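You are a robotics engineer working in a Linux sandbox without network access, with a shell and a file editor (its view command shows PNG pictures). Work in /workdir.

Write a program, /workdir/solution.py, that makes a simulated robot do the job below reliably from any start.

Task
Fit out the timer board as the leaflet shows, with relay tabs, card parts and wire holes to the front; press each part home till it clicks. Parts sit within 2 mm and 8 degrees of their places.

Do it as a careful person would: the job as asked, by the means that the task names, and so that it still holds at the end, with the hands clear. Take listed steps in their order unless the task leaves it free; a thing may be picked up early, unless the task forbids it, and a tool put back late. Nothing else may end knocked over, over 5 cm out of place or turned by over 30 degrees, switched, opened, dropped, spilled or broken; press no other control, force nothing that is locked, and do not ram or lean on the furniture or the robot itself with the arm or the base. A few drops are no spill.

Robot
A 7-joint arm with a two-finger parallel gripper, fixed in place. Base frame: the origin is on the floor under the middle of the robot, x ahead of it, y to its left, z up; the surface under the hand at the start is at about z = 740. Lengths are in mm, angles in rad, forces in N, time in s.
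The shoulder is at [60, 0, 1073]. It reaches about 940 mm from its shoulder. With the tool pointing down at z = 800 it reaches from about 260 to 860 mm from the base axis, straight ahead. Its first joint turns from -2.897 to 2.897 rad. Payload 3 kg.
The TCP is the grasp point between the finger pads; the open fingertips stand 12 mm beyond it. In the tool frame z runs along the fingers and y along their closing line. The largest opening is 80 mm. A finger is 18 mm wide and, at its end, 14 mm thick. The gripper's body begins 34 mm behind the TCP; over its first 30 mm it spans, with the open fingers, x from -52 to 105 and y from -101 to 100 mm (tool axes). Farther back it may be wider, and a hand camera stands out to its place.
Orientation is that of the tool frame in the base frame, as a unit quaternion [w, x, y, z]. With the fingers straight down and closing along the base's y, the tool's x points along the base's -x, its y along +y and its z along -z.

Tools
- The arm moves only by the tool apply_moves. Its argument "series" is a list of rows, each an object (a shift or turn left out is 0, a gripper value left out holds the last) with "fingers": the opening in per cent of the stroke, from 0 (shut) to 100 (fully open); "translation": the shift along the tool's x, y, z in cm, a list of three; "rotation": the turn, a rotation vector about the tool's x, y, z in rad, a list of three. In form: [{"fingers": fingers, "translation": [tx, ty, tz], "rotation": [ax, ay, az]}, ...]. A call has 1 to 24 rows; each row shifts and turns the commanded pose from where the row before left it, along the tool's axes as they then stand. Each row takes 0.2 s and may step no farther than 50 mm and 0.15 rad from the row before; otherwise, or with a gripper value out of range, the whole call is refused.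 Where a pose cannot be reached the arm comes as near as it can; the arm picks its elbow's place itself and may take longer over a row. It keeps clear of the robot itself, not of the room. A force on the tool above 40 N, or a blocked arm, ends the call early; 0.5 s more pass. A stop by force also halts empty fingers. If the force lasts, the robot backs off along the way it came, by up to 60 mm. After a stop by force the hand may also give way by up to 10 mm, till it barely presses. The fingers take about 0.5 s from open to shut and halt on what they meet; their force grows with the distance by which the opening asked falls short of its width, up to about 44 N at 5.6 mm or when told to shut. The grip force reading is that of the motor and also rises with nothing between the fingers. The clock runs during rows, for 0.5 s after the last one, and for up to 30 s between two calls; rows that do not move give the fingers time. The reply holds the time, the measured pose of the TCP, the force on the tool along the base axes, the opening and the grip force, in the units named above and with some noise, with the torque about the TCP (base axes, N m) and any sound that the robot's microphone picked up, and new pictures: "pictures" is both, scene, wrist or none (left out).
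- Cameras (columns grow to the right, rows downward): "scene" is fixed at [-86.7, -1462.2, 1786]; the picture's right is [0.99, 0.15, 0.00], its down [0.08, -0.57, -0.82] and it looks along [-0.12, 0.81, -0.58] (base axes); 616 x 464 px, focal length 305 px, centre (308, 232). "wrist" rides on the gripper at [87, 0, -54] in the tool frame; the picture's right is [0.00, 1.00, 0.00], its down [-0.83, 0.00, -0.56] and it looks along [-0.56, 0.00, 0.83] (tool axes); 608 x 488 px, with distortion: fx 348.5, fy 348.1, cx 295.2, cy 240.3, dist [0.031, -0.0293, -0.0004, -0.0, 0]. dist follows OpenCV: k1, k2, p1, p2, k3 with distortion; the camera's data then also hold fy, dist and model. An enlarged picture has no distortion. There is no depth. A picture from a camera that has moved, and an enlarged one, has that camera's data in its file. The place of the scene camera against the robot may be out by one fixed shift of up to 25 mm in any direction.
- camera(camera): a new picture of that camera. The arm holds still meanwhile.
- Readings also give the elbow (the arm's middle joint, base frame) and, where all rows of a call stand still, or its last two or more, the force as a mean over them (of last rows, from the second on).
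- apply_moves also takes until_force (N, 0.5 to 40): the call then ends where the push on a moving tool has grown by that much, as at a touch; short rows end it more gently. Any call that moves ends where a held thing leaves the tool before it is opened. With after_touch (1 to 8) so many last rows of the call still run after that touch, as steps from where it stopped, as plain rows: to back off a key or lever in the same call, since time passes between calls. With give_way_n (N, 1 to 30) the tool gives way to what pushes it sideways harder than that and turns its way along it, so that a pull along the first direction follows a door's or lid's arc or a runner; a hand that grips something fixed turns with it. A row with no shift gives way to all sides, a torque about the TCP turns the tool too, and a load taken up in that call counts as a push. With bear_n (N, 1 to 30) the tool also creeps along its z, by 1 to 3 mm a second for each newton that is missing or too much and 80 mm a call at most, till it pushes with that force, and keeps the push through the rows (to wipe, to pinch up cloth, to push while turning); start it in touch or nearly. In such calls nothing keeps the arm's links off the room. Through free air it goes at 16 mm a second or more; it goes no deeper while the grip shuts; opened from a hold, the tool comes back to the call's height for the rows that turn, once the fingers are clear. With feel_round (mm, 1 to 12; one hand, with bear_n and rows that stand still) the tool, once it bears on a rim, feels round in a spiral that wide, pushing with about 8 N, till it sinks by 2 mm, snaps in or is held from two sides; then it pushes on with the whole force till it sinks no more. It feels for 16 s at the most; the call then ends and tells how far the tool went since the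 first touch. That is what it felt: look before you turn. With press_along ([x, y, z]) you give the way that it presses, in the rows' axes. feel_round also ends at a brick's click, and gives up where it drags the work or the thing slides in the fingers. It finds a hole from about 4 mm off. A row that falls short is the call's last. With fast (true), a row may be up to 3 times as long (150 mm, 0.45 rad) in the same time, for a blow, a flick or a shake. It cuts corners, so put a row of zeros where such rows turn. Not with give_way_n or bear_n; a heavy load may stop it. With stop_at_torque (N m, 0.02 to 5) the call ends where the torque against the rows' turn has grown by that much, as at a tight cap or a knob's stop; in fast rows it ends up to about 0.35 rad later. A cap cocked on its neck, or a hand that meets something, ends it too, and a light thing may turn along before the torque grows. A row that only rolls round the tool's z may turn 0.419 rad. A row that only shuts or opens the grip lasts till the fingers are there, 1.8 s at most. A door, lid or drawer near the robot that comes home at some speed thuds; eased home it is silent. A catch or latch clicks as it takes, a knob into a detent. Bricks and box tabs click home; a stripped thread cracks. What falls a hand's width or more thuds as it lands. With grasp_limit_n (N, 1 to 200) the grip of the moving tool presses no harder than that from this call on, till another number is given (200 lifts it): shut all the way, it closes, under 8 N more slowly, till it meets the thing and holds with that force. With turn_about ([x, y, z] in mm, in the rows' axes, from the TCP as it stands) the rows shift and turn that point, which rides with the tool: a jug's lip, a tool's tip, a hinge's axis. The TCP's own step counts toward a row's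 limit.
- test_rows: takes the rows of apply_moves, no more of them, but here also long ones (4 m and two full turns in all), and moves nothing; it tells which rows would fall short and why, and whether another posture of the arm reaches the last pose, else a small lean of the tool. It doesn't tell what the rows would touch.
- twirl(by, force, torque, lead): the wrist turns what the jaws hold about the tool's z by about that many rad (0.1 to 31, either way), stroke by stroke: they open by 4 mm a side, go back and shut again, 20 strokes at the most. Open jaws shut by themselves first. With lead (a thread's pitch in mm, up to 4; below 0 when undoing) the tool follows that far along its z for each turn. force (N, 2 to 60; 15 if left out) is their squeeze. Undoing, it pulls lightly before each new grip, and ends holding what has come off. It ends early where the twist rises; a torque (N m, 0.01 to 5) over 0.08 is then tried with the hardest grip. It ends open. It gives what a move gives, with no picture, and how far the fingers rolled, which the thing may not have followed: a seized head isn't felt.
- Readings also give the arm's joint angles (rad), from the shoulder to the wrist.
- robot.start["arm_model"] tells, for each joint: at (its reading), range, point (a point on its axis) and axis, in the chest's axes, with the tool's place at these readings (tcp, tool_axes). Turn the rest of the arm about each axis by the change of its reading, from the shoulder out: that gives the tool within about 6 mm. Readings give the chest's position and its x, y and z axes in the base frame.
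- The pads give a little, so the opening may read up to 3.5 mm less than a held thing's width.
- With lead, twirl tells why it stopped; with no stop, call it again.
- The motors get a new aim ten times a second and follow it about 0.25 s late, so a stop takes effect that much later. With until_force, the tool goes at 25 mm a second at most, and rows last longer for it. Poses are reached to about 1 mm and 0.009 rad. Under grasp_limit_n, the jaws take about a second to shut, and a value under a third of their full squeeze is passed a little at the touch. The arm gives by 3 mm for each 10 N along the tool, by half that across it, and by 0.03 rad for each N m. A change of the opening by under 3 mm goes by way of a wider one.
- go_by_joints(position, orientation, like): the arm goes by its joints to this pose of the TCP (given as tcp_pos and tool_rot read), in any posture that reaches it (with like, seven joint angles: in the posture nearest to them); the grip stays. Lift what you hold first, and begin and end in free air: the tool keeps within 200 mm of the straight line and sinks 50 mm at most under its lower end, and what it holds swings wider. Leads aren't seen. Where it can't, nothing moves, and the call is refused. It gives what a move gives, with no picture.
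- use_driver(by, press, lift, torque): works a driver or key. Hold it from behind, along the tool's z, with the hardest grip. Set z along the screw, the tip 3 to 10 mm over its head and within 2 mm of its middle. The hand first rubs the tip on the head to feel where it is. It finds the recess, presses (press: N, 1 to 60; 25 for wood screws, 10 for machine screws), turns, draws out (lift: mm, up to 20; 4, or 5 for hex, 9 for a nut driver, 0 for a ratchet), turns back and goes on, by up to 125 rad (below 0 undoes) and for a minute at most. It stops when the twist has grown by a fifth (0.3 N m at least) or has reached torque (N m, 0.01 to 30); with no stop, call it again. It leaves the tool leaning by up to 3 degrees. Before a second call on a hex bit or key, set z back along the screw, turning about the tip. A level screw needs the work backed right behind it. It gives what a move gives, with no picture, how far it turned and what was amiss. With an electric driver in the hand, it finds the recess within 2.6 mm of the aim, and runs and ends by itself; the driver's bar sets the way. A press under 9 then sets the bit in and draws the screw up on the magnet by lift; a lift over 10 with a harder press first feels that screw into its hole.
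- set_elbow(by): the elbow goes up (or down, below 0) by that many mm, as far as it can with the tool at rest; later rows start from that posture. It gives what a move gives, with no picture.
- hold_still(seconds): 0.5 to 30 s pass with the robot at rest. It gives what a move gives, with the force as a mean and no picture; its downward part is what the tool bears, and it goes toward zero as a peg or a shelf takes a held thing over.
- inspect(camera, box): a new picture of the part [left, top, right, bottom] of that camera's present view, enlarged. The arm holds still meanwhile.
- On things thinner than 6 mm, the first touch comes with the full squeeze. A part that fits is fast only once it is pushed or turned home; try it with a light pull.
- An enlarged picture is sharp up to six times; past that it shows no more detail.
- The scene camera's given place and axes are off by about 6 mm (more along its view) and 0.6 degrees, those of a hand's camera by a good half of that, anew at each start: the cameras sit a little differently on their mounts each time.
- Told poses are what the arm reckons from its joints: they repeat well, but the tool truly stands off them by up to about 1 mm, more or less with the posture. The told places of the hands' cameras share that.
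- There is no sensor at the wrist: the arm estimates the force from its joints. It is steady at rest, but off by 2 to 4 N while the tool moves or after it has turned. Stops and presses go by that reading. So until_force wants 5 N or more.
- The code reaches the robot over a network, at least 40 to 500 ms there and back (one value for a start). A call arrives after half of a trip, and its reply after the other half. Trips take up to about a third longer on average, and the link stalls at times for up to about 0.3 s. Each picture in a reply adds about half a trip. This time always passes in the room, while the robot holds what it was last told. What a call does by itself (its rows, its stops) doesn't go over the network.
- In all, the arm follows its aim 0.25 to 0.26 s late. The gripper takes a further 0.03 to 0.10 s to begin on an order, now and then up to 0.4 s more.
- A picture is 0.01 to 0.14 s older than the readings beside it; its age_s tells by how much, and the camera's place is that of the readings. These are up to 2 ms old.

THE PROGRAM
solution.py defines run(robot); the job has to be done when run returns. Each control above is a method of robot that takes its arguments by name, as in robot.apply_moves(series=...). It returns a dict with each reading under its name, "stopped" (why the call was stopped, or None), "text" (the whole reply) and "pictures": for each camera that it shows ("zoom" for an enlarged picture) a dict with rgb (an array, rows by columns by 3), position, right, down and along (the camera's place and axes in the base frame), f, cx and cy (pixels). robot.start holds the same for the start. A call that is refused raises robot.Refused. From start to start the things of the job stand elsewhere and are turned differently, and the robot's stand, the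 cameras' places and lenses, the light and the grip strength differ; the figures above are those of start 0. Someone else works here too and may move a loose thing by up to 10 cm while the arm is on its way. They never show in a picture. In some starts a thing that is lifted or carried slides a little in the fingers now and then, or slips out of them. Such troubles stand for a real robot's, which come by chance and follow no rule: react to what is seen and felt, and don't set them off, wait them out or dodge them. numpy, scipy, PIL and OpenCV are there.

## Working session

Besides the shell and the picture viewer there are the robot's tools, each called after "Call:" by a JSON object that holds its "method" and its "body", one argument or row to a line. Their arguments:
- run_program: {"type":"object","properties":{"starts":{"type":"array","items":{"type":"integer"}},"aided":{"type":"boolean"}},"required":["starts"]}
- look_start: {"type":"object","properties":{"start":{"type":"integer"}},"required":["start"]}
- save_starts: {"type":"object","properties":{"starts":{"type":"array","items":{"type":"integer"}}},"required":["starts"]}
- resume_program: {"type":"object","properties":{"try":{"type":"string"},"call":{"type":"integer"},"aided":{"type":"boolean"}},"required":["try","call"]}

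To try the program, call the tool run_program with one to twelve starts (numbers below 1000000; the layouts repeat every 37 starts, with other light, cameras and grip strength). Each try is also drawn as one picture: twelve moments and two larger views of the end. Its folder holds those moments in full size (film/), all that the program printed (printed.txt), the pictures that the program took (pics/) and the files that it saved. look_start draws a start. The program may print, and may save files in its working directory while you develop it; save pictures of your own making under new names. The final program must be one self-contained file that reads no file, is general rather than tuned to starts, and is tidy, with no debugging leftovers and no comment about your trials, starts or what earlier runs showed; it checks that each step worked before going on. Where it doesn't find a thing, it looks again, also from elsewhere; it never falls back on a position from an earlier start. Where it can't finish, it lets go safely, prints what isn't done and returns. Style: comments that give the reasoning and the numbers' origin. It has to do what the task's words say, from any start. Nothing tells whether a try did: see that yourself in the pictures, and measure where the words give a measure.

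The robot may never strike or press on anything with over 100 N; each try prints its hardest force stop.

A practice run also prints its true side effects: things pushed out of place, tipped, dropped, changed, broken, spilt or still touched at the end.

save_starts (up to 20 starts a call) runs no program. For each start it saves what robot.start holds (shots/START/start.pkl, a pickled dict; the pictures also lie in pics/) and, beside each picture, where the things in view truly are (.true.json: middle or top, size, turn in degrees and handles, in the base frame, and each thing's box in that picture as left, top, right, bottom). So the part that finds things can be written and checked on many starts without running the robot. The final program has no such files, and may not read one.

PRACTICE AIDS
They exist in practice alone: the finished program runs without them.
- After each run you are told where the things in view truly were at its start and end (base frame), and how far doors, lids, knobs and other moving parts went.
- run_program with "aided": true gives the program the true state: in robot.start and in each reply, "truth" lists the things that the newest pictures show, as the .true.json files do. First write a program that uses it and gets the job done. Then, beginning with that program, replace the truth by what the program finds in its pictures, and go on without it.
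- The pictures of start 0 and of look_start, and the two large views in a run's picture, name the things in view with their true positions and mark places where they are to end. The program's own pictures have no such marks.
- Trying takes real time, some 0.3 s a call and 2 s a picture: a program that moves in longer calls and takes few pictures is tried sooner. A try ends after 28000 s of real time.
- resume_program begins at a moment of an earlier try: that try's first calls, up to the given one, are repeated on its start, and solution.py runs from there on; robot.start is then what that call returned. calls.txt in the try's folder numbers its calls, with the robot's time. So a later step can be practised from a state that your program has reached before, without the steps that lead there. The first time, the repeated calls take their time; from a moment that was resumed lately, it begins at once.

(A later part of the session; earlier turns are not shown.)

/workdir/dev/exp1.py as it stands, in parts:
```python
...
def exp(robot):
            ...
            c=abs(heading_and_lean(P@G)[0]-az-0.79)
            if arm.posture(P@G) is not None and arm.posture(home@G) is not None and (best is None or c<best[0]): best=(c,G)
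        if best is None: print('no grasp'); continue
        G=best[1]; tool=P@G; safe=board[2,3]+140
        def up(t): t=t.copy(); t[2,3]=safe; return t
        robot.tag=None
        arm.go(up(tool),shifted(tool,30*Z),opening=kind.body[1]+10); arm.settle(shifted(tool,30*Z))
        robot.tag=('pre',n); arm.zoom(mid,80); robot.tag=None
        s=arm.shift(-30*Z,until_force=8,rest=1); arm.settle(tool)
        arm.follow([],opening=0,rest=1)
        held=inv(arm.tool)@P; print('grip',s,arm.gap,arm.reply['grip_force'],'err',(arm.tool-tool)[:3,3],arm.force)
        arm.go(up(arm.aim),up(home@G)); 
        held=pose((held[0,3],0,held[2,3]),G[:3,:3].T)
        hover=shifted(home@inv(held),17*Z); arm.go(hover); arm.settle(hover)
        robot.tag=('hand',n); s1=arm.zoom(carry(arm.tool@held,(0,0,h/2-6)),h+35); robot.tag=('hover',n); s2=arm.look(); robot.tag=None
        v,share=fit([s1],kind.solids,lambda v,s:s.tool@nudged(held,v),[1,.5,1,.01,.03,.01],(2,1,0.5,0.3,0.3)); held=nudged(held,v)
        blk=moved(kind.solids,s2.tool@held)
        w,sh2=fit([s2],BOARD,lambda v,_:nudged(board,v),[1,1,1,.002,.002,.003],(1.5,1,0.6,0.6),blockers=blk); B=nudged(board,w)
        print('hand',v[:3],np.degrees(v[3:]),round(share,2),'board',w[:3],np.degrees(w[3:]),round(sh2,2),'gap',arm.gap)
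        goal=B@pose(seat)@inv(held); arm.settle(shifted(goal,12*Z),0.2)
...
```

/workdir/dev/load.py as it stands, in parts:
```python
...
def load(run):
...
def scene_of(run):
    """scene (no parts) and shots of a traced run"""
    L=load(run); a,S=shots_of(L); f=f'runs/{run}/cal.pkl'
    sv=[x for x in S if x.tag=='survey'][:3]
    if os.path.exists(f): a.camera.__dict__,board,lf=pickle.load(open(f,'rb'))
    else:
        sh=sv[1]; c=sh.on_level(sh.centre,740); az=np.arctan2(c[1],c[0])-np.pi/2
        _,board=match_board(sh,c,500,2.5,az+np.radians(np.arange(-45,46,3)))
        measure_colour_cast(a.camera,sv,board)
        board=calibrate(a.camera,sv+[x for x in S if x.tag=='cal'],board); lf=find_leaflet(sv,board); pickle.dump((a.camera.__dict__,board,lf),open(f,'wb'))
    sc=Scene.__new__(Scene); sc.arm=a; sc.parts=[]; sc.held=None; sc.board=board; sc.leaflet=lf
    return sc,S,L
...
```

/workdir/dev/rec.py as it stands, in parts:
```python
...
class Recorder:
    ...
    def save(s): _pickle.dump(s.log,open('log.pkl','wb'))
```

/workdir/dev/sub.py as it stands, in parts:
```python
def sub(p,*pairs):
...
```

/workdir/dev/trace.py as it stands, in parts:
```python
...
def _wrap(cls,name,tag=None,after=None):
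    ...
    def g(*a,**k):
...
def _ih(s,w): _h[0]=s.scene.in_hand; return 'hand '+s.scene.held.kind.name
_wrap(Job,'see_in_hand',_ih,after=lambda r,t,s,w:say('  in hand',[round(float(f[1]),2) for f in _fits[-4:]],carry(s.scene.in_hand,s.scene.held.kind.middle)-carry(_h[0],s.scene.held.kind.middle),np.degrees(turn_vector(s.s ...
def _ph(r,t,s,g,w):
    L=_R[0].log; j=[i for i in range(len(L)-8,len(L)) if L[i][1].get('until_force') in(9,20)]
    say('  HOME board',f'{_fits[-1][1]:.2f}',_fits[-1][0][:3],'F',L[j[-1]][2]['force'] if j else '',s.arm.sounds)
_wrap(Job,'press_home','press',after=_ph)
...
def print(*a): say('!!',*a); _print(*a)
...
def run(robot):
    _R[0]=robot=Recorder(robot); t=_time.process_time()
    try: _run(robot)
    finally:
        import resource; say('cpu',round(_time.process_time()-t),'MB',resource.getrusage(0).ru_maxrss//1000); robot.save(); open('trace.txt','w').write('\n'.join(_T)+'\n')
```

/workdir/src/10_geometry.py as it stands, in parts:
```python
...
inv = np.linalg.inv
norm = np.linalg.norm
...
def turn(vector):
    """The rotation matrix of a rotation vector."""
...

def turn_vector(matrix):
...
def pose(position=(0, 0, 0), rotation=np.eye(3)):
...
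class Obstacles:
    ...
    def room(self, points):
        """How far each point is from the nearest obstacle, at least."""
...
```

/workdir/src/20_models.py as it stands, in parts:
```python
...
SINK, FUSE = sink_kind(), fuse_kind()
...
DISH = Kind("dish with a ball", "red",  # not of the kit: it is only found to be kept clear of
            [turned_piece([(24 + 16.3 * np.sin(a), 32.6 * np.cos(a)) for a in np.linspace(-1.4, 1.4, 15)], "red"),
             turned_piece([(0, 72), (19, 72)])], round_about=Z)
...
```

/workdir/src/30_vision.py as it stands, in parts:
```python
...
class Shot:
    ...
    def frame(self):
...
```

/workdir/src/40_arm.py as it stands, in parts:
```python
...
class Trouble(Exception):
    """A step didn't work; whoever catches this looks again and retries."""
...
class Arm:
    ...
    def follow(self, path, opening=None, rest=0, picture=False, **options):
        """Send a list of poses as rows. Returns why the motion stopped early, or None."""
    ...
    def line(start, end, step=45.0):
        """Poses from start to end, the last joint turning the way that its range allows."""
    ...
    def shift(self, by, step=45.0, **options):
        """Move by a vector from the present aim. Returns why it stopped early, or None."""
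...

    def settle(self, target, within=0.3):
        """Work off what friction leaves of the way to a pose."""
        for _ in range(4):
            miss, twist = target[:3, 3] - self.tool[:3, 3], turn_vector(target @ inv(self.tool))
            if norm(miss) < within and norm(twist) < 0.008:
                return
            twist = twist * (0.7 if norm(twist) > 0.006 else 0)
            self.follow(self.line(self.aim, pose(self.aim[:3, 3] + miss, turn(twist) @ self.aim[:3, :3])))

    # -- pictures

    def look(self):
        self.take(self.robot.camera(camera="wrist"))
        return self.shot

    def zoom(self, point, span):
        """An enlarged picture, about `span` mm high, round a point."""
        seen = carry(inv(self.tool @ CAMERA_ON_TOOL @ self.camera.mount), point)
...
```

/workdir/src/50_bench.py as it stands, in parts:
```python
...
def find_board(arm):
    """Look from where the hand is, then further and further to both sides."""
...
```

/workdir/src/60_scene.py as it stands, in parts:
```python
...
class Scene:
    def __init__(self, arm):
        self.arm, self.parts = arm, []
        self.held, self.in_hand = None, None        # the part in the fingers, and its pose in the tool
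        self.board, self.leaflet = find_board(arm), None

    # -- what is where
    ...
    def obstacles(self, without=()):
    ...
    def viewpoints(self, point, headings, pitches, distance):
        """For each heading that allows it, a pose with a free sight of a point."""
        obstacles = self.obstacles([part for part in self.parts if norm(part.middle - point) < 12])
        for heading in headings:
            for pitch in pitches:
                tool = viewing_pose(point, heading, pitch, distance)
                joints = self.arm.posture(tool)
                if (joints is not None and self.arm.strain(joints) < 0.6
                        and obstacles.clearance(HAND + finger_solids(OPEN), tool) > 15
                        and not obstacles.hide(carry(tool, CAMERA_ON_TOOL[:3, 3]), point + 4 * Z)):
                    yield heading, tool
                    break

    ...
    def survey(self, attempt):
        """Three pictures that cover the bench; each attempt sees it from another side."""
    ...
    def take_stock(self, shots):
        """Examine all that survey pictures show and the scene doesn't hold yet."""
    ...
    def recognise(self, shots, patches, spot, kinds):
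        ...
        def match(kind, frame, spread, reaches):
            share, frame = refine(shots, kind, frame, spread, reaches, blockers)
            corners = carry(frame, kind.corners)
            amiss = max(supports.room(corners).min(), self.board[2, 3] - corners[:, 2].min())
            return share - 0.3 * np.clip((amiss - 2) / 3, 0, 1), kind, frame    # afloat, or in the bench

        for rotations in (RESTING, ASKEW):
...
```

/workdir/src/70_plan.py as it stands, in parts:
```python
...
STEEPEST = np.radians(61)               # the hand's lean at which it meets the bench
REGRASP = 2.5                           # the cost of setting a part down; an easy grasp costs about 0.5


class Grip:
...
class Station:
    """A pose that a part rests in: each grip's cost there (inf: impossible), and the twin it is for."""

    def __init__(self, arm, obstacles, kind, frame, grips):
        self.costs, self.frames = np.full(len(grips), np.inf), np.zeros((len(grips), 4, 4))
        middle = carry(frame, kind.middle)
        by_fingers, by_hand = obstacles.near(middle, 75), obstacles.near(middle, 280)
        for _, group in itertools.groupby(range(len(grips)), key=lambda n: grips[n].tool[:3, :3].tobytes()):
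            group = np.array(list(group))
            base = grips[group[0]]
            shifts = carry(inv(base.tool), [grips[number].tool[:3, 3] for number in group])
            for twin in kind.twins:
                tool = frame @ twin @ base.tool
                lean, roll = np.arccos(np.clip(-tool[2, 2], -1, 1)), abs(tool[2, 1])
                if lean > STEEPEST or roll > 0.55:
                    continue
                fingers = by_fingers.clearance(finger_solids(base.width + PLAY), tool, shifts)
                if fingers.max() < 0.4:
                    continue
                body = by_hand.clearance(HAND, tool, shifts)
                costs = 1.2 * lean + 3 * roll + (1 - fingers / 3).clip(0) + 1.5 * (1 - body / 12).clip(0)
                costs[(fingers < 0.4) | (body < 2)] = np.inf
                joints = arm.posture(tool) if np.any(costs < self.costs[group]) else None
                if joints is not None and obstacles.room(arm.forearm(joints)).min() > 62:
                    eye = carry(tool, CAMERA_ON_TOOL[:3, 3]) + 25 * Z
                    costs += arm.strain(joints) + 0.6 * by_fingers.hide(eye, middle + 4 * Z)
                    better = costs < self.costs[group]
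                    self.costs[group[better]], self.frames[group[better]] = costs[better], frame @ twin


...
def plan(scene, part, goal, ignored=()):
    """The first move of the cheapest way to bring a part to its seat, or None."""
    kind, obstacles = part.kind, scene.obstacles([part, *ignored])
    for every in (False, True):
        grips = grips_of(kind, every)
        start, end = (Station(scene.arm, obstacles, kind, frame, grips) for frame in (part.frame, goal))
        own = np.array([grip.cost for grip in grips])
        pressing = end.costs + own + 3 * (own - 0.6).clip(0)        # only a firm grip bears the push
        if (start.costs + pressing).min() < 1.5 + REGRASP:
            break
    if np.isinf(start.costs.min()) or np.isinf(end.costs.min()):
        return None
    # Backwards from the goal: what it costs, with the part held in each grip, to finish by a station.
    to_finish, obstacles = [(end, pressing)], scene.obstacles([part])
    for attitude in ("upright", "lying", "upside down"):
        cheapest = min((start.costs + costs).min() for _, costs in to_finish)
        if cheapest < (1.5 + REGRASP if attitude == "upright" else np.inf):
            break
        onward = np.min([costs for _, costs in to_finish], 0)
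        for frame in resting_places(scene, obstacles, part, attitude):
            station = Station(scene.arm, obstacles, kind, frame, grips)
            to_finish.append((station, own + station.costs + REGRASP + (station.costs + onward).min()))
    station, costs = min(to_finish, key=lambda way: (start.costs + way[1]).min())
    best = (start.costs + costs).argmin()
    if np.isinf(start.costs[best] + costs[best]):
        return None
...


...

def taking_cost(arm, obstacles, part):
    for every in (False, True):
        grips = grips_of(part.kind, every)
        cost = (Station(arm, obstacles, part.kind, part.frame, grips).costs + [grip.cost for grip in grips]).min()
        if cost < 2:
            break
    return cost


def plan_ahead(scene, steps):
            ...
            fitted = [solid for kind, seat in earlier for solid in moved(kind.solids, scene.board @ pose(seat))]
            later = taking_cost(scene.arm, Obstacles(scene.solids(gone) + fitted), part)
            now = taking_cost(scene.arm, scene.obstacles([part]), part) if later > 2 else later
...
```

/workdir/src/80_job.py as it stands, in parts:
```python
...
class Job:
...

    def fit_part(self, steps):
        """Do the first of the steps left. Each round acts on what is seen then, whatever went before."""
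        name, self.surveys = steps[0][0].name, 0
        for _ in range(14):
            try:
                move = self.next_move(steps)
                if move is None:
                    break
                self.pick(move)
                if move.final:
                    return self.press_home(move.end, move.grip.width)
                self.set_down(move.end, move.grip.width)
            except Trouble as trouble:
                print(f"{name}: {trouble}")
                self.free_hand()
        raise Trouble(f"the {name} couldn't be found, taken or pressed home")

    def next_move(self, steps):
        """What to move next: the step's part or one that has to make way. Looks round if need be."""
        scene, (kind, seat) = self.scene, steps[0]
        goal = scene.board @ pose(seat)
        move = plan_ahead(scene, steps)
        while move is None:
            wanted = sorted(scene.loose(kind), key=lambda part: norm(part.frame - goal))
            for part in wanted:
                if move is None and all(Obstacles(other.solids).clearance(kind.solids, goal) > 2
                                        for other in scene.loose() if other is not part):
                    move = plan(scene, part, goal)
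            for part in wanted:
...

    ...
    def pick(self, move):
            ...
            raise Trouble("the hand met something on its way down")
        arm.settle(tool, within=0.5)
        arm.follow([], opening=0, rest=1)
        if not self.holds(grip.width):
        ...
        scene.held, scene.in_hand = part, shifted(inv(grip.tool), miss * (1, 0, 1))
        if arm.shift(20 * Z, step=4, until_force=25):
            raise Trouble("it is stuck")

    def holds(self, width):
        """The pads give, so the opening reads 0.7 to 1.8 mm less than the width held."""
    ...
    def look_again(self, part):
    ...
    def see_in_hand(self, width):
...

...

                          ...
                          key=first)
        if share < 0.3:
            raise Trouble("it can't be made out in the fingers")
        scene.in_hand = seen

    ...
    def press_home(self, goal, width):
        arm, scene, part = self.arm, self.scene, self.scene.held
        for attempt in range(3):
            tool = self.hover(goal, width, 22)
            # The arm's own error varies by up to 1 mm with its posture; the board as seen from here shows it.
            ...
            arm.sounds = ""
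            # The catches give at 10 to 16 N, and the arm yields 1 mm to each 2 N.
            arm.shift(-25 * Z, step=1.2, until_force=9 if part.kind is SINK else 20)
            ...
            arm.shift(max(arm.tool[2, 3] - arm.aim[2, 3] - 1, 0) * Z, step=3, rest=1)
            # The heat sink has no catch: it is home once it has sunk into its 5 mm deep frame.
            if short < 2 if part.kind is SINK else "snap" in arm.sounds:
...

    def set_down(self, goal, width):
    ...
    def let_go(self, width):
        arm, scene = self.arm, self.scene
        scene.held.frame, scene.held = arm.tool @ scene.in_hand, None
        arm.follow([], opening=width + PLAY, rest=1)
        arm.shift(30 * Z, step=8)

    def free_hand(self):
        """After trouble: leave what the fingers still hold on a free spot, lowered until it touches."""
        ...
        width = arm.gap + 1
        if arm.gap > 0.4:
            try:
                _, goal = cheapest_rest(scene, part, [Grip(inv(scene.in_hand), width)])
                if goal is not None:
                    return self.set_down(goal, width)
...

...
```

```bash
cd /workdir && cat > /tmp/e.py <<'EOF'
exec(open('/workdir/dev/sub.py').read())
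sub('40_arm.py',
 (('    def settle(','    # -- pictures'),'''    def settle(self, target):
        """Go a short way to a pose. The joints stick and slip, so misses are only halved each time."""
        for gain in (1, 0.5, 0.5, 0.5):
            miss, twist = target[:3, 3] - self.tool[:3, 3], turn_vector(target @ inv(self.tool))
            if norm(miss) < 0.45 and norm(twist) < 0.008:
                return
            twist = twist * (0.7 if norm(twist) > 0.006 else 0)
            miss = miss * (gain if norm(miss) > 2 else 0.5)
            self.follow(self.line(self.aim, pose(self.aim[:3, 3] + miss, turn(twist) @ self.aim[:3, :3])))

'''))
sub('60_scene.py',
 ('''        self.board, self.leaflet = find_board(arm), None
''','''        self.mishaps = []                           # tool poses at which something went wrong
        self.board, self.leaflet = find_board(arm), None
'''),
 ('''        for heading in headings:
            for pitch in pitches:
                tool = viewing''','''        above = point + np.arange(4, 60, 2)[:, None] * Z
        sight = above[np.argmax(obstacles.room(above) > 1)]         # the point may lie in a socket
        for heading in headings:
            for pitch in pitches:
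                tool = viewing'''),
 ('CAMERA_ON_TOOL[:3, 3]), point + 4 * Z)):','CAMERA_ON_TOOL[:3, 3]), sight)):'),
 ('''            return share - 0.3 * np.clip((amiss - 2) / 3, 0, 1), kind, frame    # afloat, or in the bench
''','''            share *= 2 if kind is DISH else 1                       # the ball's gloss blurs half its outline
            share -= 0.3 * np.clip((amiss - 2) / 3, 0, 1)           # afloat, or sunk in the bench
            return share - 0.04 * (1 - frame[2, 2]) * (kind is not FUSE), kind, frame
'''))
sub('70_plan.py',
 ('def __init__(self, arm, obstacles, kind, frame, grips):\n','def __init__(self, scene, obstacles, kind, frame, grips):\n        arm = scene.arm\n'),
 ('''                    better = costs''','''                    costs += sum(norm((tool - mishap)[:3] * (1, 1, 1, 0.02)) < 0.5 for mishap in scene.mishaps)
                    better = costs'''),
 ('Station(scene.arm,','Station(scene,'),('def taking_cost(arm,','def taking_cost(scene,'),('(Station(arm, obstacles','(Station(scene, obstacles'),('taking_cost(scene.arm,','taking_cost(scene,'))
sub('80_job.py',
 (('    def fit_part','    def next_move'),'''    def fit_part(self, steps):
        """Do the first of the steps left. Each round acts on what is seen then, whatever went before."""
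        name, troubles, self.surveys = steps[0][0].name, 0, 0
        for _ in range(20):
            tool = None
            try:
                move = self.next_move(steps)
                if move is None:
                    break
                tool = move.start @ move.grip.tool
                self.pick(move)
                tool = move.end @ move.grip.tool
                if move.final:
                    return self.press_home(move.end, move.grip.width)
                self.set_down(move.end, move.grip.width)
            except Trouble as trouble:
                print(f"{name}: {trouble}")
                self.free_hand()
                troubles += 1
                if troubles == 7:
                    break
                if tool is not None:
                    self.scene.mishaps.append(tool)
                if troubles % 2 == 0:       # something may have been put in the way
                    self.scene.take_stock(self.scene.survey(troubles // 2 - 1))
        raise Trouble(f"the {name} couldn't be found, taken or pressed home")

'''),
 ('''        arm.settle(tool, within=0.5)
''','''        arm.settle(tool)
        if grip.cost > SHALLOW:             # take what depth there is: the fingertips may rest on a rim
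            arm.shift(-2 * Z, step=1, rest=1)
'''),
 ('''        if arm.shift(20 * Z, step=4, until_force=25):
            raise Trouble("it is stuck")
''','''        stopped = arm.shift(20 * Z, step=4, until_force=25)
        if stopped or not self.holds(grip.width):
            self.let_go(grip.width)
            self.look_again(part)
            raise Trouble("it didn't come up with the hand")
'''),
 ('if share < 0.3:\n            raise Trouble("it can','if share < 0.2:\n            raise Trouble("it can'),
 (('            # The catches give','            # The heat sink has no'),'''            # The catches give at 10 to 20 N, and the arm yields 1 mm to each 2 N. A harder push
            # follows only where the part has gone into its socket, not where it stands on the rim.
            arm.shift(-25 * Z, step=1.2, until_force=9 if part.kind is SINK else 21)
            if part.kind is not SINK and "snap" not in arm.sounds and arm.tool[2, 3] < tool[2, 3] + 6.5:
                arm.shift(-20 * Z, step=1.2, until_force=30)
            short = arm.tool[2, 3] - tool[2, 3]
            arm.shift(max(arm.tool[2, 3] - arm.aim[2, 3] - 1, 0) * Z, step=3, rest=1)
'''),
 ('for attempt in range(3):\n            tool = self.hover','for _ in range(2):\n            tool = self.hover'),
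 ('''        scene.held.frame, scene.held = arm.tool @ scene.in_hand, None
''','''        if arm.gap > 0.4:
            scene.held.frame = arm.tool @ scene.in_hand
        scene.held = None
'''))
sub('70_plan.py',('''an easy grasp costs about 0.5
''','''an easy grasp costs about 0.5
SHALLOW = 2.0                           # a grip that costs more has only some 2 mm of the part
'''))
sub('../dev/plantest.py',('sc.held=None;','sc.held=None; sc.mishaps=[];'))
sub('../dev/load.py',('sc.held=None;','sc.held=None; sc.mishaps=[];'))
sub('../dev/trace.py',("_h=[0]","_h=[0]; _H={}"),
 ("_wrap(Job,'see_in_hand',_ih,","_wrap(Job,'see_in_hand',after=lambda r,t,s,w:_H.__setitem__(len(_R[0].log)-1,(s.scene.held.kind.name,s.scene.in_hand)))\n_wrap(Job,'see_in_hand',_ih,"),
 ("in(9,20)","in(9,21,30)"),("'F',L[j[-1]][2]['force'] if j else ''","'pushes',len(j),f'dz {L[j[-1]][2][\"tcp_pos\"][2]-(g@inv(s.scene.in_hand))[2,3]:.1f}' if j else ''"),
 ("robot.save();","robot.save(); _pickle.dump(_H,open('hands.pkl','wb'));"))
EOF
./py /tmp/e.py; ./build; ./py -c "import solution"; ./py dev/plantest.py 31 && ./py dev/rectest.py red 011_start18 011_start0
```

```text
31  short terminal block [203. 175.   0.] tilt 1 -> home own 1.1 leans 56 55 [-4.9  0.  25. ] 6s
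31 total 10
011_start18 11 13 0.69 red display card [-235.1   -3.1    5.4] yaw -0 tilt 4 [48, 0]
011_start18 47 50 0.56 dish with a ball [346.3 -75.   -0.5] yaw 82 tilt 6 []
011_start18 50 54 0.59 dish with a ball [347.2 -75.2  -0.5] yaw -8 tilt 5 []
011_start18 54 57 0.83 dish with a ball [347.6 -78.3   0.6] yaw 85 tilt 2 []
011_start0 11 13 0.67 red display card [-235.1   -3.     5.7] yaw -0 tilt 4 [0, 42]
011_start0 61 63 0.73 dish with a ball [355.2 -76.9   1.1] yaw -100 tilt 2 []
011_start0 63 66 0.57 dish with a ball [356.6 -78.5  -0.1] yaw 39 tilt 2 []
011_start0 66 68 0.62 dish with a ball [356.7 -78.2   1.8] yaw -151 tilt 0 []
```

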